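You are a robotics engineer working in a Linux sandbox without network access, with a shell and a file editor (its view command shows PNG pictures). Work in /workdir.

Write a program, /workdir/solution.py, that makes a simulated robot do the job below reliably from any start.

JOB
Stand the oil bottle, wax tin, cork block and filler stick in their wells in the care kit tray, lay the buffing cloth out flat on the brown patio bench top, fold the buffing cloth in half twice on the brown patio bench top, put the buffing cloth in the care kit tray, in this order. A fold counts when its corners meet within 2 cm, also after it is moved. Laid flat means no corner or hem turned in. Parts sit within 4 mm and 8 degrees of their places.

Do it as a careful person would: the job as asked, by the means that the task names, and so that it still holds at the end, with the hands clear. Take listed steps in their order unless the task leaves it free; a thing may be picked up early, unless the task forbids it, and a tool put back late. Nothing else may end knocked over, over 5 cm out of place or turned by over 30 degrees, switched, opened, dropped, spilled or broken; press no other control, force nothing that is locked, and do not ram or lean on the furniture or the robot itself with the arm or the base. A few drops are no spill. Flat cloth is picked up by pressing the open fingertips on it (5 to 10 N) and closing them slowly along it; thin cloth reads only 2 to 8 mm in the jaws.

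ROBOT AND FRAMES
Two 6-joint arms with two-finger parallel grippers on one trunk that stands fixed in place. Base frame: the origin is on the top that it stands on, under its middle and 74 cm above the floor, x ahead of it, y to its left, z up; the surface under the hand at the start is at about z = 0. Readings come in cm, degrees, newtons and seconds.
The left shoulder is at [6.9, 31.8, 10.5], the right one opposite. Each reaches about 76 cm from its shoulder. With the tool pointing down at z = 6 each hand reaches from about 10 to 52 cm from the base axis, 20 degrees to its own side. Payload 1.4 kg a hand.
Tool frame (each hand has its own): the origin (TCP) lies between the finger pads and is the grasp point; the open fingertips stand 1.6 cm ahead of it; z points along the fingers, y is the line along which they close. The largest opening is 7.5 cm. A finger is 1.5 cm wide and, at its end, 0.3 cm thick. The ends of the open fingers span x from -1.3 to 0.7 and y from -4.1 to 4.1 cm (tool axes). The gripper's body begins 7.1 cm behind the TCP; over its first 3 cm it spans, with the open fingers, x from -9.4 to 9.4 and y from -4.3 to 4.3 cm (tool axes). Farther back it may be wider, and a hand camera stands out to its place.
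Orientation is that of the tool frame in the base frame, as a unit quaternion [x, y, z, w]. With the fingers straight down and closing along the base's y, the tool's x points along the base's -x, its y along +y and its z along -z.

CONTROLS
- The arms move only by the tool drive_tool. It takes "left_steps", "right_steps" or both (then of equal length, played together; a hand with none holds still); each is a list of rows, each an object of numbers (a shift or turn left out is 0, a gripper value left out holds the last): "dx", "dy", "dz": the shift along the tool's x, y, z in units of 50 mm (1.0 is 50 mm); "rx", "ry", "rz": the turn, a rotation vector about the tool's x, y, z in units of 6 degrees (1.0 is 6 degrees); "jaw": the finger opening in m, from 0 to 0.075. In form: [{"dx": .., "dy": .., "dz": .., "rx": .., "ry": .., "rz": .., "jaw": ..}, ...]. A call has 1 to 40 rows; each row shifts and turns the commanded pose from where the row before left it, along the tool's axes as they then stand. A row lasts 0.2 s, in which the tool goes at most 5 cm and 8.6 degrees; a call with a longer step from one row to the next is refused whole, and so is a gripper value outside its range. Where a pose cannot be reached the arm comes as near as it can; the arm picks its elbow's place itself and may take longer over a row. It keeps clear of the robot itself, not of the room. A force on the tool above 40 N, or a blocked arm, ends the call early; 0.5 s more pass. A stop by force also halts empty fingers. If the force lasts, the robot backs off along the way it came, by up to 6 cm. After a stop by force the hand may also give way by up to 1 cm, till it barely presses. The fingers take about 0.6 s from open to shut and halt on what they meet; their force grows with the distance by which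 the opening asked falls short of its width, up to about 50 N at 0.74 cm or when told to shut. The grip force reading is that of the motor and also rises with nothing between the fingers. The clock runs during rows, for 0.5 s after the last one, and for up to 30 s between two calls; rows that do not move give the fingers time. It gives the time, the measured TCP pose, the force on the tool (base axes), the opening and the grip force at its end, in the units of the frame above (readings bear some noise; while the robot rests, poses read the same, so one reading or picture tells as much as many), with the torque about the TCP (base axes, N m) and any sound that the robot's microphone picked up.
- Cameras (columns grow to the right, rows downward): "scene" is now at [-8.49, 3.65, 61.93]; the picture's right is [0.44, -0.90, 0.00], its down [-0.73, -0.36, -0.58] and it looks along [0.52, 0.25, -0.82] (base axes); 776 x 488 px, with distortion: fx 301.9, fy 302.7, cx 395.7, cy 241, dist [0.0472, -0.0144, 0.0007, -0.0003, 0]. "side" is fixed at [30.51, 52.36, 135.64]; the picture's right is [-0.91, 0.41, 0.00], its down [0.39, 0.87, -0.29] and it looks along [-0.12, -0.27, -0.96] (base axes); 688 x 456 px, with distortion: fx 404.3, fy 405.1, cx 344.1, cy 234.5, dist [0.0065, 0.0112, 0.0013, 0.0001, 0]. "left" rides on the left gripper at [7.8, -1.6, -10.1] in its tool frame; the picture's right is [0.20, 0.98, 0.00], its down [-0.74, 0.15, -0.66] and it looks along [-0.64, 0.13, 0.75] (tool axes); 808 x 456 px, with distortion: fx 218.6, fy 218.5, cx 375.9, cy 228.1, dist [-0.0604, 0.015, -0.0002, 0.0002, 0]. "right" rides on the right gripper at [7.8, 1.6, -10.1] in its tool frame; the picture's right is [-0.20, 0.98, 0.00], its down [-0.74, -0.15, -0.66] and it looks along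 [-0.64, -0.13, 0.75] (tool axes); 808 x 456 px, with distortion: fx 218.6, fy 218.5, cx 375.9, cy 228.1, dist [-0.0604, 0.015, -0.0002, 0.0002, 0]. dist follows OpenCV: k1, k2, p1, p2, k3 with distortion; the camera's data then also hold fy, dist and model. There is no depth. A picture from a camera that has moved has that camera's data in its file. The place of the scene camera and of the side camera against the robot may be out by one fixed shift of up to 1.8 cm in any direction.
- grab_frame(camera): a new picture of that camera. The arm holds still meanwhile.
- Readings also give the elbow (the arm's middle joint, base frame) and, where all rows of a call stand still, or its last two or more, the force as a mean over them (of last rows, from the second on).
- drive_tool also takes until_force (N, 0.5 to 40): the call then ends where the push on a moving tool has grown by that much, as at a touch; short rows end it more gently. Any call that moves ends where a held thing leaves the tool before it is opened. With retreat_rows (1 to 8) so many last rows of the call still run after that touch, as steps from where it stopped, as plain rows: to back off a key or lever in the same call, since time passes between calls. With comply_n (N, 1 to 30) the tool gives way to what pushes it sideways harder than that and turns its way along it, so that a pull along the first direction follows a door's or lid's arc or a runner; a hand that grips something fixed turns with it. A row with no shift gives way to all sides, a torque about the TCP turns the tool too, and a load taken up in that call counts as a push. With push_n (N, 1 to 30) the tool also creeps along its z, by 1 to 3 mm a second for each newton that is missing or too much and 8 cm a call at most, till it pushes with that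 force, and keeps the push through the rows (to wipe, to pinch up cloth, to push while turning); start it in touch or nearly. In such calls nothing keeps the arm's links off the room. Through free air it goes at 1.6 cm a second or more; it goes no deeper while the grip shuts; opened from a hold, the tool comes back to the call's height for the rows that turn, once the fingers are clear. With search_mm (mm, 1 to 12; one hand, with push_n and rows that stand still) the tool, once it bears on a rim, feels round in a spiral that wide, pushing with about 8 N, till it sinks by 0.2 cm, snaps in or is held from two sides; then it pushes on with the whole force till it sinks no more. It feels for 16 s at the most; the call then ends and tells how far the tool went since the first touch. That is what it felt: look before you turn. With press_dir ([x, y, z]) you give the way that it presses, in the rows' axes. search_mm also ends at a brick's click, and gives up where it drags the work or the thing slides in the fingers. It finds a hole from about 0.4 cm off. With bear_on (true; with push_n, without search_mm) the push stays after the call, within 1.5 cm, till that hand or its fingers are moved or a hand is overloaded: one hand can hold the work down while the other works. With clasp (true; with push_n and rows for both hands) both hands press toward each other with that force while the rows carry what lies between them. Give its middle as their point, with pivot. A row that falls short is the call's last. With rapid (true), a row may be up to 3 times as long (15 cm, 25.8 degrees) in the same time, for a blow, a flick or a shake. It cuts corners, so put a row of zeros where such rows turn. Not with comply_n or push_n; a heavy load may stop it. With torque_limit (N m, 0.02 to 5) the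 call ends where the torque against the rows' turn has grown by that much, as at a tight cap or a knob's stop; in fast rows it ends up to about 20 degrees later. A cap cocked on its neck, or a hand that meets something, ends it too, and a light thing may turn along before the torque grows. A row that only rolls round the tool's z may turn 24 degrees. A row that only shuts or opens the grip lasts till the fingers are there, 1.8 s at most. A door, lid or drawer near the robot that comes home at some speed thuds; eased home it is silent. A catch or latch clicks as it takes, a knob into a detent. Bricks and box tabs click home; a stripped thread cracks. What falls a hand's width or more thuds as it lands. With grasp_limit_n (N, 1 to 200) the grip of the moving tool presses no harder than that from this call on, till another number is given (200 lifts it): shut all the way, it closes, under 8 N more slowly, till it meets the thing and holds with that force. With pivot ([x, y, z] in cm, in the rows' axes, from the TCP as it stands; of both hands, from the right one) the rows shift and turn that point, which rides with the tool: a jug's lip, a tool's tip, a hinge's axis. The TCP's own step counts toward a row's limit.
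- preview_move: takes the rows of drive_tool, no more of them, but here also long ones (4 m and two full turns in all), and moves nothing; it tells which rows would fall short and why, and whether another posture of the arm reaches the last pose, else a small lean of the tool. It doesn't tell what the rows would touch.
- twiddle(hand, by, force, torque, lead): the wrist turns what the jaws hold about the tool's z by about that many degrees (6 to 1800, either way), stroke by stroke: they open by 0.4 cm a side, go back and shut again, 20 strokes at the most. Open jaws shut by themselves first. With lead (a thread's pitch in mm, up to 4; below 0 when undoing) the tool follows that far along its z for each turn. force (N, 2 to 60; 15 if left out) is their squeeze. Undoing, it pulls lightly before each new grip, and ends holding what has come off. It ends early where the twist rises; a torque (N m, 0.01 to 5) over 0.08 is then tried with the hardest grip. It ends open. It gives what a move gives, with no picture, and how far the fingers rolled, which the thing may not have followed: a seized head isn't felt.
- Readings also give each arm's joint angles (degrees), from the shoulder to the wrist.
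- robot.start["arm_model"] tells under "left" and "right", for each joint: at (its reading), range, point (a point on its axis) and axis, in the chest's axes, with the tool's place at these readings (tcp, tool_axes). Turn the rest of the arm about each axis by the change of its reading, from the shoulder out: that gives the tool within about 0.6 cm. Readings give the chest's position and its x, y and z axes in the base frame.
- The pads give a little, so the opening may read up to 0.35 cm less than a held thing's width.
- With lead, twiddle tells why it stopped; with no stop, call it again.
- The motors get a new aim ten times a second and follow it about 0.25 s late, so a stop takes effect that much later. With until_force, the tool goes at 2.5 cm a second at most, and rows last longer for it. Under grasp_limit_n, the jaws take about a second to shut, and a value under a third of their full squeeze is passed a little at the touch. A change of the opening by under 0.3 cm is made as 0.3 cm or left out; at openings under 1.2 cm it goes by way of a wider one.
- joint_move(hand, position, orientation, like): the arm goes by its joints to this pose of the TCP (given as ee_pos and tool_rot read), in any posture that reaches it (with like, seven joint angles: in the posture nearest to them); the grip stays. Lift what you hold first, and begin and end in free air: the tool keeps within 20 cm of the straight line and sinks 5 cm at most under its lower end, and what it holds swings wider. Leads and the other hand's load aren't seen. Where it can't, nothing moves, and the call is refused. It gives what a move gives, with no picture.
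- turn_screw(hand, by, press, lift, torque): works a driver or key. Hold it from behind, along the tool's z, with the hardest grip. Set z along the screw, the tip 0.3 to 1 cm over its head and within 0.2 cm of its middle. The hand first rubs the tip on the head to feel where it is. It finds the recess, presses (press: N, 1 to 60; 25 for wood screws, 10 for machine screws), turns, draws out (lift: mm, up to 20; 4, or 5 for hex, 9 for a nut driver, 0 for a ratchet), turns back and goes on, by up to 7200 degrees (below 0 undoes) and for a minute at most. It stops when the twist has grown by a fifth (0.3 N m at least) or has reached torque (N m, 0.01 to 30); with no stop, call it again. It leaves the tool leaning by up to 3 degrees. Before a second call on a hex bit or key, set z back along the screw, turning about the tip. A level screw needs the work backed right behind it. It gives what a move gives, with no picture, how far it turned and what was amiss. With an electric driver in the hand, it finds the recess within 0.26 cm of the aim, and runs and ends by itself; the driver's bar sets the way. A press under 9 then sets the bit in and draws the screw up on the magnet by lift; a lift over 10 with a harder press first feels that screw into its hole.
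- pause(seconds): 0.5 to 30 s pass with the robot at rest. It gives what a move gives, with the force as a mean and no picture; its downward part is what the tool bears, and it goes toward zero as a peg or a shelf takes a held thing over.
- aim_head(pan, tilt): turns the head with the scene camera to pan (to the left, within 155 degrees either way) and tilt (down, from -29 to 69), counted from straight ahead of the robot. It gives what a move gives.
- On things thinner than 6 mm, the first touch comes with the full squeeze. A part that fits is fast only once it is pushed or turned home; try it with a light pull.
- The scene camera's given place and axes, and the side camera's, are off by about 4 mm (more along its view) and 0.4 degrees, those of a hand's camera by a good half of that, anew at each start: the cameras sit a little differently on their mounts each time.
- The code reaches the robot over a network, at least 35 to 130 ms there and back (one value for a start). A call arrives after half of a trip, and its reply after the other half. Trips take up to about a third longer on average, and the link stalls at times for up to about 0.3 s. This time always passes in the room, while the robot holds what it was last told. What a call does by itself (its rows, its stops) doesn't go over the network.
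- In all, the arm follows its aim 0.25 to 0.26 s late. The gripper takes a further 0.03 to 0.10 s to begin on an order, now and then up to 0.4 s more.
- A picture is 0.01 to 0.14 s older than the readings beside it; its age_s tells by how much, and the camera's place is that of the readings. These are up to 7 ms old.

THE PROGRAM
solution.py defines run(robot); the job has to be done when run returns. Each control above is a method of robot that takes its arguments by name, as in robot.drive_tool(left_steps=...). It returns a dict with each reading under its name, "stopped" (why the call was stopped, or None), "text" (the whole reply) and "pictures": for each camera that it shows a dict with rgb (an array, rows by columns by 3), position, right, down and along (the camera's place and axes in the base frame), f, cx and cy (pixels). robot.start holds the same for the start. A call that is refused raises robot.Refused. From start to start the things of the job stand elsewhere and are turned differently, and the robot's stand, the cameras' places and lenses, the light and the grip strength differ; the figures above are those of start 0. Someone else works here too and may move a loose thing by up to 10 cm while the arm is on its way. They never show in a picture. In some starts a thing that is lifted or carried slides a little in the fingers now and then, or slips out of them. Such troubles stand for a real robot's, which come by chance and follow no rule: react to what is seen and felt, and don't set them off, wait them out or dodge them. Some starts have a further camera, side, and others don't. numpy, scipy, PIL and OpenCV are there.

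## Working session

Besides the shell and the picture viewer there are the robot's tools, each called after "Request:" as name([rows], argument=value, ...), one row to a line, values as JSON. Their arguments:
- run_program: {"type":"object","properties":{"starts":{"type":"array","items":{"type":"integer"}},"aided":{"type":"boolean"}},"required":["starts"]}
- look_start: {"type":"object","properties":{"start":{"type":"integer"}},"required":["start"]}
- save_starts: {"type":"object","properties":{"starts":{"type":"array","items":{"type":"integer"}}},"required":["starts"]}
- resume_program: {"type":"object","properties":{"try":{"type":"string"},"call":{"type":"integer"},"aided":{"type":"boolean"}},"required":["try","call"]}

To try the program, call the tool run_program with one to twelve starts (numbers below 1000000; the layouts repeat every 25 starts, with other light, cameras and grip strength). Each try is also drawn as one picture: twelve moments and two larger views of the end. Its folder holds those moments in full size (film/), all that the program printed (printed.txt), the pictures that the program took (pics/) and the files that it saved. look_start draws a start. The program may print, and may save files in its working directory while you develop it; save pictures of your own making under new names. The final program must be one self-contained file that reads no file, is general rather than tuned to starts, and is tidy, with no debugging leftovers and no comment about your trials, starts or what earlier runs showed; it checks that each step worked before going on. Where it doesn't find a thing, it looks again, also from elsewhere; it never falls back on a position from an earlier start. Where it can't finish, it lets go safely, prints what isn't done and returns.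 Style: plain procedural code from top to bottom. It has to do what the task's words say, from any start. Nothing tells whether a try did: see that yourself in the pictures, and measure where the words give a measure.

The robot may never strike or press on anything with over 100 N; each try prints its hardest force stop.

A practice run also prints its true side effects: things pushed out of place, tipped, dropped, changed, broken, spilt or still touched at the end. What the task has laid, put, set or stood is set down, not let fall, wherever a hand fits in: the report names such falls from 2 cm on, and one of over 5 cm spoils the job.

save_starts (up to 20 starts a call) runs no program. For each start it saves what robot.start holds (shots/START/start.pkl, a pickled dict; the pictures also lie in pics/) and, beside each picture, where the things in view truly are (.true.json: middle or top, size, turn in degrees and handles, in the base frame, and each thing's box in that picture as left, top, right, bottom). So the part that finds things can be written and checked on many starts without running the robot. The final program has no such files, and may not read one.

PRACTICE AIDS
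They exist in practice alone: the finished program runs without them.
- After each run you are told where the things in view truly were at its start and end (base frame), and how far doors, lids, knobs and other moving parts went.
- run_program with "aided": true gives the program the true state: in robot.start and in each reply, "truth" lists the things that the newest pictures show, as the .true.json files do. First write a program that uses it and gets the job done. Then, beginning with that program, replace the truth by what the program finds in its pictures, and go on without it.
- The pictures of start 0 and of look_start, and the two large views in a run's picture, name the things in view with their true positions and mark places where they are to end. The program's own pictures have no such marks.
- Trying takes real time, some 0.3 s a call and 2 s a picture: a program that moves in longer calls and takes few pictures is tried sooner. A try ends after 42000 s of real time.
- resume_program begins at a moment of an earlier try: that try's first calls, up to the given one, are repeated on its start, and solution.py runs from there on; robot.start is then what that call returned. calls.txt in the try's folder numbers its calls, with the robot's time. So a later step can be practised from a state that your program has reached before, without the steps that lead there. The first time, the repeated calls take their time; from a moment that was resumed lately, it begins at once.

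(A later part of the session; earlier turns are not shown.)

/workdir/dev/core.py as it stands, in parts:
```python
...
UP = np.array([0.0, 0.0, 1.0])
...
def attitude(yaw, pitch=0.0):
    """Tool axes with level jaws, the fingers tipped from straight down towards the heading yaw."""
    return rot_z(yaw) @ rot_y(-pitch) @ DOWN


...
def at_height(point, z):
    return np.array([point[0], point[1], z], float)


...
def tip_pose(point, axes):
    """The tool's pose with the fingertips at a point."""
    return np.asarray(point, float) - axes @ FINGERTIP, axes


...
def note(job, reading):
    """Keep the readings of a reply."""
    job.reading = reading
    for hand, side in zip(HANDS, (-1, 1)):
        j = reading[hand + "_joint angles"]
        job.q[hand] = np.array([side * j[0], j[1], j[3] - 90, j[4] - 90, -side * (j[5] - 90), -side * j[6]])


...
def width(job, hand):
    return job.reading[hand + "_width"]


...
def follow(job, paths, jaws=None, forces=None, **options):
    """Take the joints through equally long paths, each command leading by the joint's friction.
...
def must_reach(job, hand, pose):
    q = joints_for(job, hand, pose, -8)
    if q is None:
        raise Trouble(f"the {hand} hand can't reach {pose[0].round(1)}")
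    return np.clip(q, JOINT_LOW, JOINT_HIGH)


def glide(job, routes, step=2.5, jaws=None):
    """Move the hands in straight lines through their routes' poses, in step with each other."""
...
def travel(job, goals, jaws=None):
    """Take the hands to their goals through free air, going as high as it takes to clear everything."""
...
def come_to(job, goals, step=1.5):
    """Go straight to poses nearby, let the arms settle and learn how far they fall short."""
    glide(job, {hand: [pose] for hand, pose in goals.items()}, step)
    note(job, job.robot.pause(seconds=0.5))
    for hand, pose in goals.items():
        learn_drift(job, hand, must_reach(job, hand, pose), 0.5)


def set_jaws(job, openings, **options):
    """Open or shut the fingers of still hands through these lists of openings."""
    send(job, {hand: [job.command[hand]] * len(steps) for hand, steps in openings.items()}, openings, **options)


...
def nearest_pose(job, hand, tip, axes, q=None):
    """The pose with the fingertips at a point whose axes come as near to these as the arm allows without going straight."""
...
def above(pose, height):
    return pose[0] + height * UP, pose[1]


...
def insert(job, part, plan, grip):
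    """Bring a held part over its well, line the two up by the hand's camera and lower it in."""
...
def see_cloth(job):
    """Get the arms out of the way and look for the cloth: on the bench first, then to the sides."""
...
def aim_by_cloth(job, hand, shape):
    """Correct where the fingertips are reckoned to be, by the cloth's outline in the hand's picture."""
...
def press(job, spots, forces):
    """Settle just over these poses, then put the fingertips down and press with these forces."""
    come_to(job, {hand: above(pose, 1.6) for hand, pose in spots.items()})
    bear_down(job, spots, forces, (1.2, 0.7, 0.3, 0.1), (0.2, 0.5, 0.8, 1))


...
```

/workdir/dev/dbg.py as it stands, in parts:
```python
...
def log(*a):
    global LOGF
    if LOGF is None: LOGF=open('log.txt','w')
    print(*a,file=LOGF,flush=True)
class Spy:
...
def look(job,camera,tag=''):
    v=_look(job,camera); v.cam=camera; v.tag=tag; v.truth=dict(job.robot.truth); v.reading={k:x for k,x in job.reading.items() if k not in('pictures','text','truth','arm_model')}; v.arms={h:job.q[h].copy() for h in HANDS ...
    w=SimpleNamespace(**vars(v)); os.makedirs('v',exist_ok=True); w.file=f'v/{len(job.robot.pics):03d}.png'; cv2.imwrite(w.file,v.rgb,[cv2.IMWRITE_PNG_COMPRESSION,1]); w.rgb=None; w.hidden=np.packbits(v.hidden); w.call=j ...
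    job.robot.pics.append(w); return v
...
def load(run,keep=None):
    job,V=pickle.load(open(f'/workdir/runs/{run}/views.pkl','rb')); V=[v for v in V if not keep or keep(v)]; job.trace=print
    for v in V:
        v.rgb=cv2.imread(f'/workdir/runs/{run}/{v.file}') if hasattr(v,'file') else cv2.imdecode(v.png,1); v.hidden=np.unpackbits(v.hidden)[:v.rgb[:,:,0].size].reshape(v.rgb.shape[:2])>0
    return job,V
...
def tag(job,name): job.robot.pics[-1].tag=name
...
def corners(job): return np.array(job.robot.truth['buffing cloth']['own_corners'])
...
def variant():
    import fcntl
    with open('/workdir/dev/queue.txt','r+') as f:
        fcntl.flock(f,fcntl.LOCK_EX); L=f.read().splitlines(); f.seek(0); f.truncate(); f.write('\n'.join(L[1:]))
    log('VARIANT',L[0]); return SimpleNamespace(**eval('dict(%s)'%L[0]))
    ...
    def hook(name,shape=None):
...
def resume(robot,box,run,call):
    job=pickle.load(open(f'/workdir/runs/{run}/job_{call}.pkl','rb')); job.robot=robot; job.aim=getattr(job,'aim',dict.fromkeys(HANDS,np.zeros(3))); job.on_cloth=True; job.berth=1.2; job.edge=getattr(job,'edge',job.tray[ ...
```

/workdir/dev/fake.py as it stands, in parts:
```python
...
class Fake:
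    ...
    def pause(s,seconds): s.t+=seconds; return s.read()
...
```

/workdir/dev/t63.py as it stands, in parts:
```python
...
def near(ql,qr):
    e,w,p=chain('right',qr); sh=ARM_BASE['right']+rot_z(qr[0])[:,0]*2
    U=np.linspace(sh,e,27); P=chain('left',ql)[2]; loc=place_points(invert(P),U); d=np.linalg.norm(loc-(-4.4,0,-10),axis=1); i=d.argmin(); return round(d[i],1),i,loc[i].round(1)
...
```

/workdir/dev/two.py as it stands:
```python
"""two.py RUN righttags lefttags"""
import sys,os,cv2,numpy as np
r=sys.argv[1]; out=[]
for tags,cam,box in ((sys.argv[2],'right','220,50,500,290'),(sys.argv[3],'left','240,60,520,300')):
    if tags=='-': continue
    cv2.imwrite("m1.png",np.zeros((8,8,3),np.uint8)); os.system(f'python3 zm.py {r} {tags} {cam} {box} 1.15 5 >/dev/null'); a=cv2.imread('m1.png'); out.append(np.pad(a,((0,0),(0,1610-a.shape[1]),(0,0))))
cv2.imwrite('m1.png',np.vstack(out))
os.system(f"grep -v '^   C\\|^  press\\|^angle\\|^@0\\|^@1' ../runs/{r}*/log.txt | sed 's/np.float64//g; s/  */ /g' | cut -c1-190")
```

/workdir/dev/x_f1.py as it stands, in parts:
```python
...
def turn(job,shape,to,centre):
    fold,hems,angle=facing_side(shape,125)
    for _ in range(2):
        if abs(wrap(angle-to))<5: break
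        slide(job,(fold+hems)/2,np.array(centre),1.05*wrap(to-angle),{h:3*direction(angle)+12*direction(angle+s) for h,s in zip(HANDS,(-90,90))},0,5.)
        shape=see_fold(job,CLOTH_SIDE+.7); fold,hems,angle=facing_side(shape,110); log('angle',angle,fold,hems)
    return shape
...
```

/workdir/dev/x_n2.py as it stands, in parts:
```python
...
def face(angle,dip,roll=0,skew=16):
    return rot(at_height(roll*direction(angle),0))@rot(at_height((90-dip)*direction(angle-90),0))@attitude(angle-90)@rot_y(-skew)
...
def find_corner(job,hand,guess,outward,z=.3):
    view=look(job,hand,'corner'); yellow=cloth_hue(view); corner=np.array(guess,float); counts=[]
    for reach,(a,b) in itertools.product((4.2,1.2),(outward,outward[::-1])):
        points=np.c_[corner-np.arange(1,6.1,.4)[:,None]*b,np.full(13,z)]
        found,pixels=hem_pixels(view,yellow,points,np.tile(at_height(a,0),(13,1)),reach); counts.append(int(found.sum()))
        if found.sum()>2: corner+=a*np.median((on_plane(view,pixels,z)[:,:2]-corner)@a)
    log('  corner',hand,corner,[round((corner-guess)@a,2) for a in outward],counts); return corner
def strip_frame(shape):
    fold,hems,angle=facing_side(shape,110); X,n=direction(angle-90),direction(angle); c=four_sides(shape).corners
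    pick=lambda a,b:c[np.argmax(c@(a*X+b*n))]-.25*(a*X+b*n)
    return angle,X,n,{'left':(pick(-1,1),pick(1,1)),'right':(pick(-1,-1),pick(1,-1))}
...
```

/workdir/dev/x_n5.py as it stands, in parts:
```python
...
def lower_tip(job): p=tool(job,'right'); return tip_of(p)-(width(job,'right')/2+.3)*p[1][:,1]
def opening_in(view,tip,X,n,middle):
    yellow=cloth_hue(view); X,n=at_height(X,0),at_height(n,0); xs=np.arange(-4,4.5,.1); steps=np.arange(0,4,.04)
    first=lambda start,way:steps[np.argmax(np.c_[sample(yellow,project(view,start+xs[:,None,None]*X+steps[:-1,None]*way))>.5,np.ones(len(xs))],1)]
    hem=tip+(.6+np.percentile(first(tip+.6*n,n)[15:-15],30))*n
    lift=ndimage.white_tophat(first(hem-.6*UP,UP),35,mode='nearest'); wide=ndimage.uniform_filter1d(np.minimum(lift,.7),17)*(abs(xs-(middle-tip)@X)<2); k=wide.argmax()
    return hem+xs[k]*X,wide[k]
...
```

```bash
cd /workdir/dev; cat t131.py; cat three.py; cat t133.py; python3 t131.py 184 open,mouth,in,free; cat ../runs/184*/log.txt | cut -c1-220 | head -40
```

```text
import sys,glob
from dbg import *
out=[]
for r in sys.argv[1].split(','):
    run=os.path.basename(glob.glob(f'../runs/{r}_*')[0]); job,V=load(run,lambda v:v.cam=='right' and v.tag in sys.argv[2].split(','))
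    for v in V:
        a=cv2.resize(np.rot90(v.rgb[70:270,310:440,::-1]),None,fx=1.6,fy=1.6,interpolation=cv2.INTER_CUBIC).copy(); cv2.putText(a,f"{r} {v.tag} {v.reading['left_width']}",(3,200),0,.5,(255,255,255),1); out.append(a)
out+=[0*out[0]]*(-len(out)%5); cv2.imwrite('m1.png',np.vstack([np.hstack(out[i:i+5]) for i in range(0,len(out),5)]))
"""three.py RUN closetags righttags lefttags"""
import sys,os,cv2,numpy as np
os.system(f'python3 t131.py {sys.argv[1]} {sys.argv[2]}'); a=cv2.imread('m1.png'); os.system(f'python3 two.py {sys.argv[1]} {sys.argv[3]} {sys.argv[4]}'); b=cv2.imread('m1.png')
cv2.imwrite('m1.png',np.vstack([a,b[:,:1600]]))
from dbg import *
from x_n2 import face
job,V=load('180_start130',lambda v:v.cam=='right' and v.tag=='pressed'); v=V[0]; job.q=v.arms; print(job.q['right'],tip_of(tool(job,'right')),job.errors['right'])
for angle,x,y in ((105,26,-34),(100,26,-34),(95,26,-32),(90,25,-31),(100,30,-34),(100,34,-34)):
  for dip in (24,15):
    for skew in (2,16):
        A=face(angle,dip,skew=skew); p=nearest_pose(job,'right',np.array([x,y,.4])+2.25*A[:,1],A,job.q['right']); q=must_reach(job,'right',p)
        print(angle,x,dip,skew,'dip',round(math.degrees(math.asin(-p[1][2,2]))),'skew',round(angle-heading(p[1][:,2])),'xz',p[1][2,0].round(2),q.round(),clearance(job,'right',[p],4.5).round(1))
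VARIANT run='125_start130',call=7
@0 fold call 1 t 678 open 0.52 cover 0.54 sides [36.2 18.1 36.3 17.9] gaps [0.3 0.3 0.7 0.5] pairs [ 0.4  0.7 34.7 35.  35.3 35.6] w [0.0, 0.0]
   C [[23.8, -35.0, 0.3], [55.7, -20.5, 0.3], [56.4, -20.6, 0.2], [24.1, -34.9, 0.1]]
  press {'left': 5.0, 'right': 5.0} (array([-0.1, -0.1,  0.2]), [4.2, -3.3, 11.8]) (array([-0.1, -0.2, -0.3]), [-0.1, -0.8, 3.8])
@1 fold call 9 t 704 open 0.51 cover 0.53 sides [35.8 17.9 36.6 17.8] gaps [0.2 0.3 0.6 0.7] pairs [ 0.4  0.7 34.7 35.  35.2 35.5] w [0.0, 0.0]
   C [[21.3, -26.7, 0.3], [56.3, -27.9, 0.3], [56.8, -28.4, 0.2], [21.6, -26.8, 0.1]]
angle 88.60995487133664 [ 39.93 -10.22] [ 39.5  -28.03]
aim right [ 1.04 -0.94  0.  ] [ 0.02  0.04 -0.3   0.12] 61 0.2
  corner left [ 21.45 -27.01] [np.float64(0.0), np.float64(0.01)] [2, 13, 0, 13]
    staged [ 0.06 -3.14  0.94] [-3.1, 1.8, 0.8]
dip 24.186357456294896 [-35.4  30.3  27.9 -10.2  51.5  54.4]
  press {'left': 12.0} (array([-0.1, -0.2,  0.6]), [0.1, -1.8, 17.4])
pressed  B [ 56.8 -28.4   0.2] rel [-0.5  0.5  0.1] [-35.4   0.2   0.1] [-35.1   0.2  -0.1] MAX 35.4 | held-tip [-4.1  1.1 -2.4] [-3.8  1.1 -2.6] z 2.7 w [6.34, 4.51] 
    touch [-0.23 -2.36  0.35] [-0.7, -6.9, 8.2]
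gathered B [ 56.1 -28.5   0.2] rel [-0.6  0.4  0.2] [-34.    0.4   0.1] [-33.9   0.5  -0.1] MAX 34.0 | held-tip [-3.4  1.1 -2.4] [-3.3  1.2 -2.6] z 2.7 w [4.44, 4.51] 
opening [-1.13 -0.71  0.35] 0.52
overhang 2.9746036094764934
    -1.6 [ 0.11 -1.5   0.26] [3.6, -2.4, -1.6]
    -1.1 [-0.05 -1.09  0.14] [1.5, -4.3, -1.6]
    -0.7 [-0.12 -0.76  0.05] [2.0, -3.4, -1.7]
    -0.3 [-0.05 -0.28  0.1 ] [2.2, -4.4, -1.6]
mouth    B [ 56.1 -28.5   0.2] rel [-0.6  0.4  0.2] [-34.    0.4   0.1] [-33.9   0.5  -0.1] MAX 34.0 | held-tip [-2.3 -0.4 -2.5] [-2.2 -0.3 -2.7] z 2.8 w [4.42, 4.54] 
    in [-0.16  1.37  0.21] [2.0, -4.2, -1.9]
in       B [ 56.1 -28.5   0.2] rel [-0.6  0.4  0.2] [-34.2   1.2   1.5] [-33.6   1.4  -0.1] MAX 34.3 | held-tip [-2.4 -1.3 -1.2] [-1.8 -1.1 -2.8] z 2.9 w [4.42, 4.54] 
free     B [ 56.1 -28.5   0.2] rel [-0.6  0.4  0.2] [-34.8   0.7   1. ] [-33.6   1.1  -0.1] MAX 34.8 | held-tip [-3.  -1.8 -1.7] [-1.8 -1.4 -2.8] z 2.9 w [4.41, 4.54] 
    deep [-0.17  2.05  0.29] [2.5, -4.1, -2.5]
deep     B [ 56.1 -28.5   0.2] rel [-0.6  0.4  0.2] [-34.8   0.8   1.2] [-33.5   1.7  -0.1] MAX 34.9 | held-tip [-3.  -2.4 -1.6] [-1.6 -1.5 -2.9] z 3.0 w [4.41, 4.54] 
shut     B [ 56.1 -28.5   0.2] rel [-0.6  0.4  0.2] [-34.8   0.5   1.1] [-32.8   1.2   0.2] MAX 34.8 | held-tip [-3.3 -1.9 -1. ] [-1.3 -1.1 -1.9] z 2.3 w [4.41, 0.18] 
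    shut [0.16 2.25 1.55] [-1.5, 2.3, 0.1]
  corner left [ 21.45 -10.98] [np.float64(-1.36), np.float64(0.83)] [13, 6, 13, 6]
  press {'left': 12.0} (array([-0.3,  0. ,  0.6]), [2.4, -2.7, 18.0])
lpress   B [ 56.  -28.5   0.3] rel [-0.5  0.4  0.1] [-34.8   0.6   1.2] [-32.8   1.1   0.3] MAX 34.8 | held-tip [-3.4 -1.7 -0.7] [-1.5 -1.2 -1.6] z 2.2 w [4.08, 0.18] 
STOPPED drive_tool stopped in row 3 (left hand): the held thing left the tool; the commanded pose is now the measured one
lshut    B [ 55.3 -27.4   0.2] rel [-0.7  0.3  0.1] [-34.2  -0.4   1.4] [-32.8  -0.1   0.5] MAX 34.2 | held-tip [-3.5 -1.6 -0.6] [-2.1 -1.2 -1.5] z 2.2 w [0.46, 0.18] 
top      B [ 55.2 -27.4   0.2] rel [-0.6  0.3  0.1] [-22.7   0.3  11.8] [-31.4   8.4  -0.1] MAX 32.5 | held-tip [-2.9 -0.7  1.5] [-11.6   7.4 -10.4] z 10.5 w [0.16, 0.18] 
  corner left [ 55.69 -10.56] [np.float64(0.63), np.float64(0.69)] [13, 13, 13, 13]
  corner right [ 54.65 -28.33] [np.float64(-1.04), np.float64(0.54)] [13, 13, 13, 13]
near     B [ 55.2 -27.4   0.2] rel [-0.6  0.3  0.1] [-8.9  1.5  9.1] [-22.1  12.4  -0.1] MAX 25.3 | held-tip [-1.8  0.6  3.1] [-15.   11.4  -6.1] z 6.2 w [0.16, 0.18] 
placed   B [ 55.4 -27.5   0.2] rel [-0.6  0.3  0.1] [-2.3  1.5  5.4] [-19.3  12.6   2. ] MAX 23.2 | held-tip [2.2 1.1 3.7] [-14.8  12.2   0.3] z 1.9 w [0.16, 0.18] 
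axes [[0.79, 0.45, 0.4], [0.59, -0.45, -0.66], [-0.12, 0.77, -0.63]]
```

View /workdir/dev/m1.png

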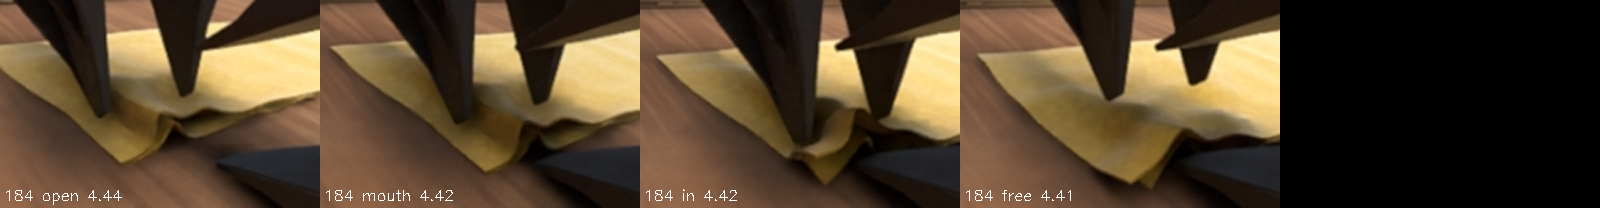

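```bash
cd /workdir/dev; cat > t135.py <<'E'
import sys,glob
from dbg import *
out=[]; cols=int(sys.argv[3]) if len(sys.argv)>3 else 3
for r in sys.argv[1].split(','):
    run=os.path.basename(glob.glob(f'../runs/{r}*')[0]); job,V=load(run,lambda v:v.cam=='right' and v.tag in sys.argv[2].split(','))
    for v in V:
        a=cv2.resize(np.rot90(v.rgb[110:250,365:435,::-1]),(1560//cols,780//cols),interpolation=cv2.INTER_CUBIC).copy(); a=(255*(a/255)**.6).astype(np.uint8); cv2.putText(a,f"{r} {v.tag} {v.reading['left_width']}",(3,780//cols-6),0,.5,(255,255,255),1); out.append(a)
out+=[0*out[0]]*(-len(out)%cols); cv2.imwrite('m1.png',np.vstack([np.hstack(out[i:i+cols]) for i in range(0,len(out),cols)]))
E
python3 - <<'E'
import glob,pickle
from dbg import *
for r in ('181','182'):
    job,V=pickle.load(open(glob.glob(f'../runs/{r}*')[0]+'/views.pkl','rb')); print([v.tag for v in V if v.cam=='right'])
E
python3 t135.py 181,182,184 mouth,in 3
```

```text
['side', 'pressed', 'gathered', 'open', 'mouth', 'in']
['side', 'pressed', 'gathered', 'open', 'mouth', 'in', 'deep', 'shut', 'free', 'lpress', 'lshut', 'top', 'corner', 'near', 'placed', 'swept', 'opened', 'end']
```

View /workdir/dev/m1.png

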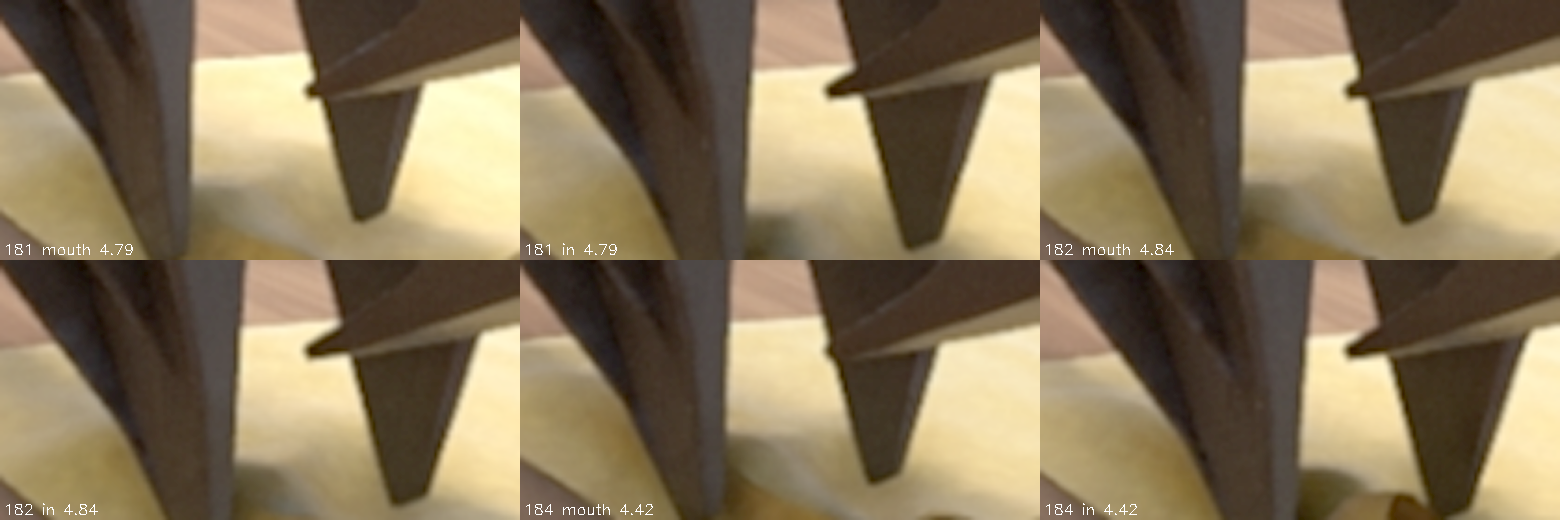

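```bash
cd /workdir/dev; sed -i 's/110:250,365:435/110:250,320:390/' t135.py; python3 t135.py 181,182,184 open,mouth,in 3
```

```text
(no output)
```

View /workdir/dev/m1.png

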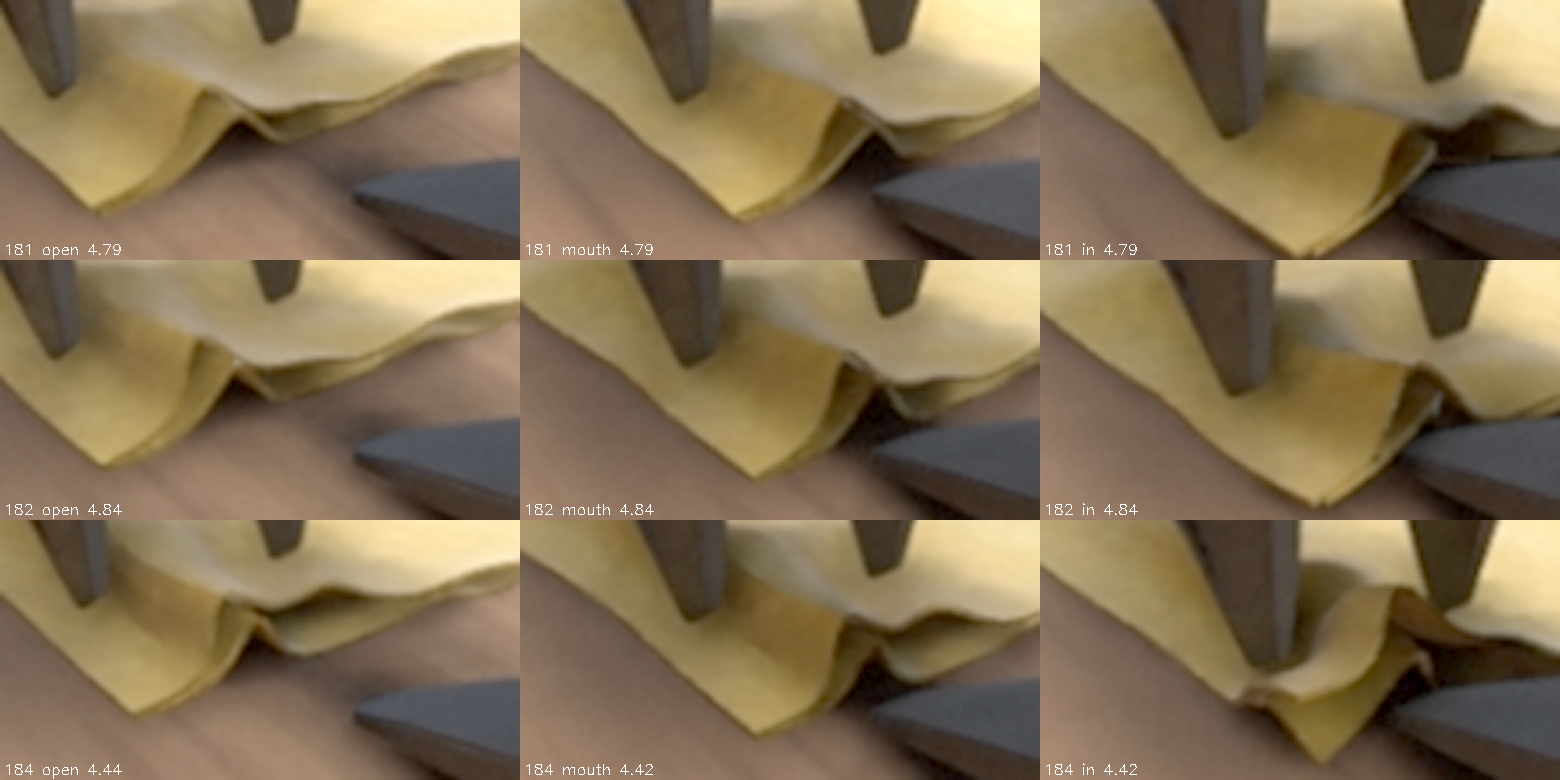

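```bash
cd /workdir/dev; cat > x_n6.py <<'E'
import sys; sys.path.insert(0,'/workdir/dev')
from dbg import *
from x_f1 import turn
from x_n2 import face,wrist_pose,find_corner,strip_frame,reporter,save
from x_n5 import lower_tip,opening_in
def trials(job,shape,g0,rep):
    job.berth=-5
    angle,X,n,E=strip_frame(shape); line=angle-180; dip=24; op=4.5; R2=np.c_[at_height(X,0),at_height(n,0),UP]; c=E['right'][0]; near=np.argsort(corners(job)[:,0])[:2]; near=near[np.argsort(corners(job)[near,2])]
    for k,T in enumerate(g0('T',[{}])):
        g=lambda key,d:T.get(key,g0(key,d)); a=g('a',4.6); opA=g('opA',6.6); F=g('FA',12.); log('TRIAL',k,T)
        def arch_at(c): return {"left":tip_pose(at_height(c+a*X+g('d',2.8)*n,0),attitude(line,g('pA',38)))}
        def low(inset,z,opening=op,back=0):
            want=hem+at_height(inset*n-back*X,z); A=B=face(angle,dip,skew=2)
            for _ in range(2): p=nearest_pose(job,'right',want+(opening/2+.3)*B[:,1],A,job.q['right']); B=p[1]
            return p
        def see(tag):
            view=look(job,'right',tag); log('   ',tag,((lower_tip(job)-hem)@R2).round(2),'B,T',*((corners(job)[near]-at_height(c,0))@R2).round(1),'w',width(job,'left'),width(job,'right'),job.reading['right_force']); return view
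        hem=at_height(c+(a-.4)*X,0)
        if not k:
            travel(job,{'right':low(-4.,4),'left':above(arch_at(c)['left'],3)},{'right':op,'left':opA}); note(job,job.robot.pause(seconds=.5))
            core.aim_by_cloth(job,'right',shape); tag(job,'side')
        set_jaws(job,{'left':[opA]}); c=find_corner(job,'left',c,(-n,-X)); arch=arch_at(c)
        come_to(job,{'right':low(-3,1.)}); glide(job,{'right':[low(-2.4,-.8)]},.6)
        press(job,arch,{'left':F}); see('pressed')
        for gA in g('gA',(.7,1.2,1.7)):
            set_jaws(job,{'left':[opA-abs(gA)]},grasp_limit_n=200)
            if gA>0: view=see('open'); new,size=opening_in(view,lower_tip(job),X,n,at_height(c+a*X,0)); log('      opening',((new-hem)@R2).round(2),round(size,2))
        if size>.35 and g('enter',1):
            hem=new+g('e',-.2)*R2[:,0]; z=g('z',0.); s=g('s',.4)
            for inset in (-1.4,-.8,-.3): come_to(job,{'right':low(inset,z,back=s*inset)})
            see('mouth')
            for inset in g('ins',(.5,1.5)): glide(job,{'right':[low(inset,z+.1*inset,back=s*inset)]},.4); see('in')
            glide(job,{'right':[low(inset,1.2,back=s*inset)]},.5); see('up')
            glide(job,{'right':[low(inset,.3,back=s*inset),low(-2.5,.5)]},.8)
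        set_jaws(job,{'left':[opA-1,opA,opA+.3]}); see('spread')
        follow(job,{'left':[must_reach(job,'left',above(arch['left'],z)) for z in (.1,.1,.1,.1,.5,1.2,2.2,3.,3,3)]},forces={'left':np.r_[.7,.45,.2,[0]*7]*F}); see('free')
@guarded
def run(robot,box):
    v=variant(); g=lambda k,d:getattr(v,k,d); job=resume(robot,box,v.run,v.call)
    shape=see_cloth(job); job.hook('fold',shape); shape=turn(job,shape,g('to',90),(g('cx',41.5),g('cy',-19.)))
    trials(job,shape,g,None)
E
cp x_n6.py ../solution.py; echo "run='125_start130',call=7,T=[dict(gA=(-.7,-1.2,1.7)),dict(gA=(-.7,-1.2,1.7,2.4,3.1,3.8,3.1,2.4,1.7,1.2))]" > queue.txt
```

```text
(no output)
```

Request:
resume_program(try="163_start130", call=357, aided=true)

```text
start 130: the program ran to its end; ended at 794 s after 88 calls; force stops 0; side effects: none; picture: runs/185_start130/film.png
truly, at the start (base frame, cm): worktop oil bottle middle [50.2, 34.7, 5.2], turned 119.0 degrees; wax tin middle [39.8, -10.5, 1.9], turned -20.0 degrees; cork block middle [54.2, 0.0, 1.9], turned 137.0 degrees; filler stick middle [59.3, 22.9, 3.4], turned 0.0 degrees; buffing cloth middle [9.4, 66.1, 2.1], its own corners [[22.5, 68.5, 0.4], [10.2, 70.7, 0.1], [-3.1, 69.0, 0.1], [5.3, 56.1, 0.1]], 20% lying open; brown patio bench top top [27.0, -15.0, 0.0], turned -90.0 degrees; care kit tray top [28.6, 17.0, 0.6], turned -90.0 degrees; care kit tray middle [32.5, 17.0, 1.8], turned 90.0 degrees
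truly, at the end (base frame, cm): worktop oil bottle middle [44.7, 8.1, 5.8], turned 55.0 degrees; wax tin middle [44.5, 14.8, 2.5], turned -19.0 degrees; cork block middle [44.6, 21.9, 2.5], turned -90.0 degrees; filler stick middle [44.7, 26.8, 4.0], turned -13.0 degrees; buffing cloth middle [38.5, -19.7, 0.3], its own corners [[21.9, -27.9, 0.4], [55.4, -28.3, 0.4], [56.0, -28.7, 0.3], [22.2, -27.9, 0.1]], 50% lying open; brown patio bench top top [27.0, -15.0, 0.0], turned -90.0 degrees; care kit tray top [28.6, 17.0, 0.6], turned -90.0 degrees; care kit carton middle [4.5, -61.0, 5.5], turned 96.0 degrees; care kit tray middle [32.5, 17.0, 1.8], turned 90.0 degrees
```

```bash
cd /workdir/dev; tail -n +9 ../runs/185*/log.txt | cut -c1-170; python3 t135.py 185 open,mouth,in,up,free 5
```

```text
aim right [ 1.06 -0.92  0.  ] [ 0.03  0.06 -0.24  0.12] 63 0.2
  corner left [ 22.61 -27.03] [np.float64(-0.0), np.float64(0.07)] [2, 13, 0, 13]
  press {'left': 12.0} (array([-0.2, -0.3,  0.7]), [1.5, -0.7, 17.8])
    pressed [-0.14 -2.46  0.29] B,T [ 0.2 -0.1  0.1] [-0.1 -0.1  0.3] w 6.58 4.51 [0.9, -6.2, 8.8]
    open [-0.15 -2.44  0.3 ] B,T [ 0.6 -0.1  0.1] [ 0.4 -0.1  0.2] w 4.75 4.51 [0.0, -6.0, 8.6]
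      opening [-1.35 -0.6   0.3 ] 0.54
    mouth [ 0.09 -0.39  0.08] B,T [ 0.6 -0.1  0.1] [ 0.4 -0.2  0.2] w 4.75 4.54 [2.2, -4.9, -0.9]
    in [-0.19  0.43  0.08] B,T [ 0.6 -0.1  0.1] [ 0.4 -0.2  0.2] w 4.75 4.54 [2.6, -6.0, 0.0]
    in [-0.59  1.42  0.07] B,T [0.5 0.1 0.4] [ 0.4 -0.1  0.6] w 4.75 4.54 [1.8, -5.3, -1.0]
    up [-0.49  1.42  1.02] B,T [0.6 0.2 1.3] [0.3 0.2 1.4] w 4.75 4.54 [0.0, -0.7, -3.5]
    spread [ 0.32 -2.48  0.38] B,T [ 0.2 -0.3  0.1] [-0.  -0.2  0.2] w 6.85 4.54 [-2.4, 4.6, 1.2]
    free [ 0.35 -2.5   0.38] B,T [-0.  -0.2  0.1] [-0.2 -0.1  0.2] w 6.85 4.54 [-2.0, 4.5, 1.0]
TRIAL 1 {'gA': (-0.7, -1.2, 1.7, 2.4, 3.1, 3.8, 3.1, 2.4, 1.7, 1.2)}
  corner left [ 22.42 -27.02] [np.float64(-0.0), np.float64(0.19)] [0, 13, 0, 13]
  press {'left': 12.0} (array([ 0.1, -0.5,  0.6]), [2.3, -1.8, 17.7])
    pressed [-0.1  -2.31  0.31] B,T [ 0.5 -0.8  0.1] [ 0.6 -1.   0.2] w 6.54 4.51 [-0.1, -5.9, 7.6]
    open [-0.11 -2.29  0.32] B,T [ 0.3 -0.7  0.1] [ 0.8 -1.   0.5] w 4.75 4.51 [0.8, -6.4, 7.3]
      opening [-1.11 -1.04  0.32] 0.59
    open [-0.11 -2.29  0.32] B,T [ 0.5 -0.7  0.1] [ 1.  -1.   0.4] w 4.17 4.51 [0.4, -6.7, 7.5]
      opening [-1.31 -1.13  0.32] 0.64
    open [-0.11 -2.28  0.31] B,T [ 0.9 -0.7  0.1] [ 1.2 -1.   0.4] w 3.3 4.51 [-1.1, -5.9, 8.2]
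      opening [-1.41 -1.16  0.31] 0.36
    open [-0.11 -2.26  0.31] B,T [ 1.2 -0.8  0.1] [ 1.5 -1.   0.3] w 2.71 4.51 [0.3, -5.6, 8.1]
      opening [-1.31 -1.14  0.31] 0.32
    open [-0.13 -2.26  0.32] B,T [ 1.2 -0.8  0.1] [ 1.2 -1.1  0.4] w 3.52 4.51 [0.5, -6.0, 6.7]
      opening [-1.13 -1.18  0.32] 0.4
    open [-0.13 -2.24  0.32] B,T [ 1.2 -0.8  0.1] [ 1.  -1.   0.5] w 4.21 4.51 [0.4, -5.7, 7.7]
      opening [-1.13 -1.16  0.32] 0.47
    open [-0.13 -2.23  0.32] B,T [ 1.1 -0.9  0.1] [ 1.  -1.1  0.4] w 4.9 4.51 [0.6, -6.8, 7.5]
      opening [-1.03 -1.15  0.32] 0.47
    open [-0.13 -2.23  0.32] B,T [ 1.  -0.9  0.1] [ 0.9 -1.1  0.5] w 5.42 4.51 [-0.1, -6.0, 7.3]
      opening [-1.03 -1.15  0.32] 0.49
    mouth [ 0.13 -0.32  0.05] B,T [ 1.  -0.9  0.1] [ 0.9 -1.1  0.5] w 5.4 4.54 [2.2, -5.8, -1.3]
    in [-0.09  0.33  0.04] B,T [ 1.  -0.9  0.1] [ 0.9 -1.1  0.5] w 5.4 4.53 [1.2, -6.5, 1.2]
    in [-0.51  1.43  0.05] B,T [ 1.2 -0.8  0.4] [ 1.  -1.   0.5] w 5.4 4.54 [1.8, -4.7, -1.2]
    up [-0.44  1.4   0.86] B,T [ 1.1 -0.7  0.9] [ 0.8 -0.9  1. ] w 5.4 4.54 [-0.4, 0.6, -2.8]
    spread [ 0.28 -2.45  0.31] B,T [ 0.8 -0.9  0.1] [ 0.6 -1.1  0.6] w 6.88 4.54 [-2.2, 4.6, 0.9]
    free [ 0.3  -2.47  0.3 ] B,T [-0.2 -0.9  0.1] [-0.5 -0.9  0.4] w 6.88 4.54 [-1.7, 3.6, 1.2]
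```

View /workdir/dev/m1.png

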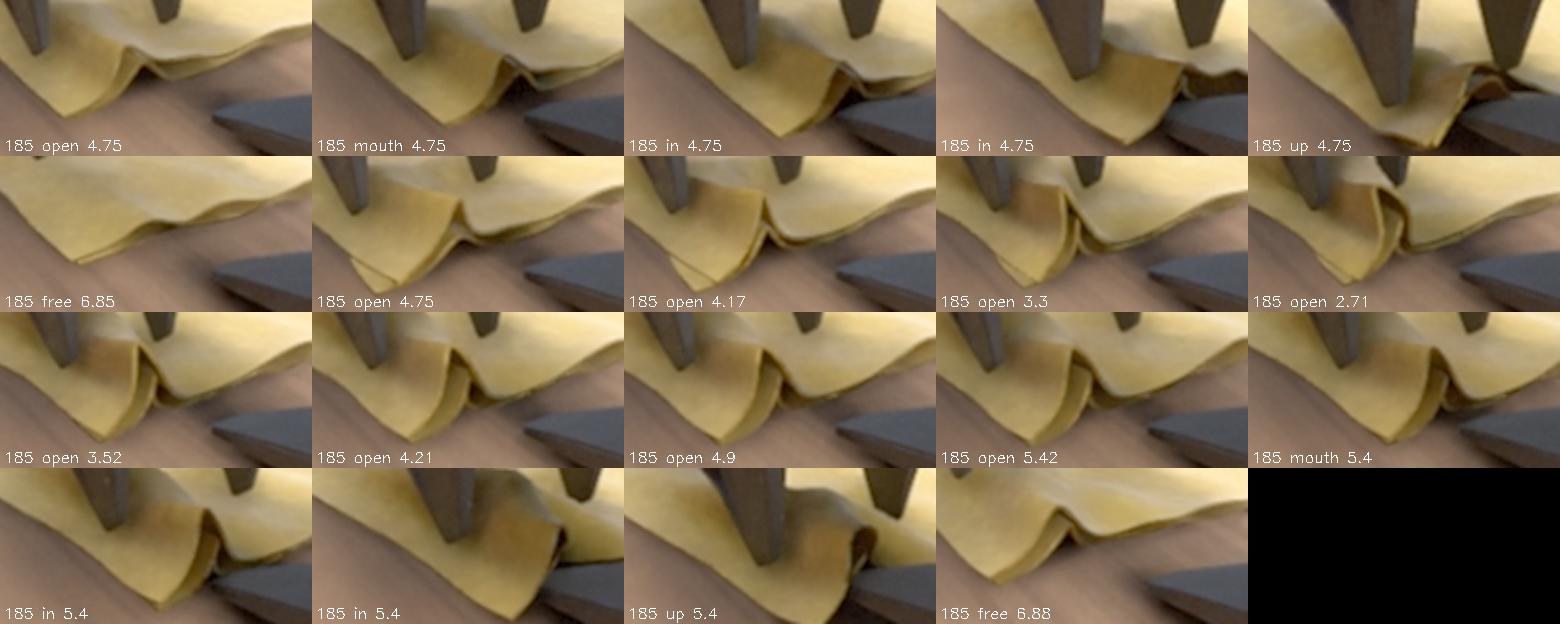

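```bash
cd /workdir/dev; ls ../runs | tail -3; cp x_n6.py ../solution.py; echo "run='125_start130',call=7,ins=(1.6,),T=[dict(opA=6.3,gA=(1.8,)),dict(a=5.2,gA=(-.7,-1.2,1.7),e=.15),dict(a=4.1,gA=(-.7,-1.2,1.7),e=-.55),dict(a=6.1,gA=(-.7,-1.2,1.7),s=.7)]" > queue.txt
```

```text
183_start130
184_start130
185_start130
```

Request:
resume_program(try="163_start130", call=357, aided=true)

```text
start 130: the program ran to its end; ended at 844 s after 126 calls; force stops 0; side effects: none; picture: runs/186_start130/film.png
truly, at the start (base frame, cm): worktop oil bottle middle [50.2, 34.7, 5.2], turned 119.0 degrees; wax tin middle [39.8, -10.5, 1.9], turned -20.0 degrees; cork block middle [54.2, 0.0, 1.9], turned 137.0 degrees; filler stick middle [59.3, 22.9, 3.4], turned 0.0 degrees; buffing cloth middle [9.4, 66.1, 2.1], its own corners [[22.5, 68.5, 0.4], [10.2, 70.7, 0.1], [-3.1, 69.0, 0.1], [5.3, 56.1, 0.1]], 20% lying open; brown patio bench top top [27.0, -15.0, 0.0], turned -90.0 degrees; care kit tray top [28.6, 17.0, 0.6], turned -90.0 degrees; care kit tray middle [32.5, 17.0, 1.8], turned 90.0 degrees
truly, at the end (base frame, cm): worktop oil bottle middle [44.7, 8.1, 5.8], turned 55.0 degrees; wax tin middle [44.5, 14.8, 2.5], turned -19.0 degrees; cork block middle [44.6, 21.9, 2.5], turned -90.0 degrees; filler stick middle [44.7, 26.8, 4.0], turned -13.0 degrees; buffing cloth middle [38.9, -19.9, 0.3], its own corners [[22.4, -28.8, 0.2], [55.9, -28.1, 0.4], [56.5, -28.4, 0.2], [22.8, -28.9, 0.1]], 49% lying open; brown patio bench top top [27.0, -15.0, 0.0], turned -90.0 degrees; care kit tray top [28.6, 17.0, 0.6], turned -90.0 degrees; care kit carton middle [4.5, -61.0, 5.5], turned 96.0 degrees; care kit tray middle [32.5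, 17.0, 1.8], turned 90.0 degrees
```

```bash
cd /workdir/dev; tail -n +9 ../runs/186*/log.txt | cut -c1-100 | grep -v "spread\|press "; python3 t135.py 186 open,mouth,in,up,free 5
```

```text
aim right [ 1.03 -0.89  0.  ] [ 0.06  0.06 -0.22  0.09] 61 0.2
  corner left [ 22.6  -26.87] [np.float64(0.0), np.float64(0.07)] [2, 13, 0, 13]
    pressed [-0.18 -2.31  0.29] B,T [ 0.4 -0.1  0.1] [ 0.  -0.1  0.3] w 6.34 4.51 [-0.6, -5.6, 6.8]
    open [-0.18 -2.3   0.29] B,T [ 0.9 -0.   0.1] [ 0.8 -0.1  0.2] w 4.44 4.51 [0.4, -5.5, 7.4]
      opening [-1.18 -0.54  0.29] 0.52
    mouth [ 0.16 -0.24  0.08] B,T [ 0.9 -0.   0.1] [ 0.8 -0.1  0.2] w 4.44 4.54 [2.6, -5.2, 0.2]
    in [-0.74  1.52  0.08] B,T [0.7 0.2 0.4] [ 0.6 -0.   0.6] w 4.44 4.54 [2.2, -5.3, -0.8]
    up [-0.59  1.55  1.01] B,T [0.8 0.4 1.6] [0.4 0.5 1.5] w 4.44 4.54 [-1.3, -2.1, -2.9]
    free [ 0.29 -2.56  0.39] B,T [ 0.2 -0.1  0.1] [ 0.  -0.1  0.3] w 6.63 4.54 [-1.9, 3.6, 2.1]
TRIAL 1 {'a': 5.2, 'gA': (-0.7, -1.2, 1.7), 'e': 0.15}
  corner left [ 22.38 -26.86] [np.float64(-0.0), np.float64(0.22)] [0, 13, 0, 13]
    pressed [-0.22 -2.36  0.29] B,T [ 0.6 -0.5  0.1] [ 0.5 -0.5  0.2] w 6.63 4.51 [-0.7, -6.7, 9.0]
    open [-0.22 -2.34  0.29] B,T [ 1.  -0.5  0.1] [ 1.  -0.5  0.3] w 4.88 4.51 [0.1, -6.2, 8.8]
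      opening [-1.72 -0.82  0.29] 0.48
    mouth [ 0.09 -0.3   0.09] B,T [ 1.  -0.5  0.1] [ 1.  -0.5  0.3] w 4.86 4.54 [3.2, -5.0, -0.6]
    in [-0.7   1.54  0.07] B,T [ 1.2 -0.4  0.3] [ 1.  -0.5  0.4] w 4.86 4.54 [1.6, -5.2, -1.1]
    up [-0.58  1.53  0.92] B,T [ 1.2 -0.2  1.3] [ 0.7 -0.2  1.3] w 4.86 4.54 [0.0, 0.1, -3.1]
    free [ 0.2  -2.45  0.43] B,T [ 0.5 -0.6  0.1] [ 0.3 -0.6  0.2] w 6.85 4.54 [-2.1, 4.0, 1.3]
TRIAL 2 {'a': 4.1, 'gA': (-0.7, -1.2, 1.7), 'e': -0.55}
  corner left [ 22.31 -26.86] [np.float64(-0.0), np.float64(0.07)] [0, 13, 0, 13]
    pressed [-0.3  -2.36  0.33] B,T [ 0.9 -1.8  0.1] [ 0.7 -1.8  0.2] w 6.54 4.51 [0.0, -7.2, 9.3]
    open [-0.3  -2.31  0.33] B,T [ 0.8 -1.7  0.1] [ 0.8 -1.7  0.2] w 4.72 4.51 [-0.3, -6.4, 8.0]
      opening [ 0.1  -1.71  0.33] 0.39
    mouth [-0.02 -0.23  0.07] B,T [ 0.8 -1.7  0.1] [ 0.8 -1.7  0.2] w 4.72 4.54 [2.4, -5.1, -0.6]
    in [-0.68  1.62  0.06] B,T [ 1.1 -1.5  0.6] [ 0.7 -1.7  0.7] w 4.72 4.54 [2.4, -5.3, -0.9]
    up [-0.55  1.52  0.87] B,T [ 1.2 -1.5  1.4] [ 0.7 -1.5  1.4] w 4.72 4.54 [-1.7, 0.3, -2.5]
    free [ 0.24 -2.49  0.34] B,T [-0.1 -1.4  0.1] [-0.4 -1.4  0.2] w 6.91 4.54 [-2.3, 5.2, 1.9]
TRIAL 3 {'a': 6.1, 'gA': (-0.7, -1.2, 1.7), 's': 0.7}
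  corner left [ 21.41 -26.84] [np.float64(0.0), np.float64(0.89)] [0, 13, 0, 13]
    pressed [-0.23 -2.39  0.26] B,T [ 1.1 -1.9  0.1] [ 0.8 -1.8  0.2] w 6.61 4.51 [-1.0, -6.2, 8.7]
    open [-0.23 -2.38  0.27] B,T [ 1.9 -1.7  0.8] [ 1.  -1.7  0.8] w 4.81 4.51 [-0.3, -5.1, 8.4]
      opening [-0.03 -0.86  0.27] 0.36
    mouth [ 0.42 -0.28  0.07] B,T [ 1.9 -1.7  0.7] [ 1.  -1.7  0.8] w 4.81 4.53 [3.0, -7.3, 0.1]
    in [-1.07  1.71  0.06] B,T [ 2.6 -1.5  1.3] [ 1.1 -1.6  1.1] w 4.81 4.54 [3.0, -5.7, -0.4]
    up [-1.    1.63  0.93] B,T [ 2.2 -1.3  2. ] [ 1.1 -1.6  1.5] w 4.81 4.54 [-0.8, 0.0, -3.9]
    free [ 0.2  -2.29  0.25] B,T [ 1.4 -2.   0.1] [ 1.  -1.9  0.2] w 6.93 4.54 [-3.1, 3.1, 0.1]
```

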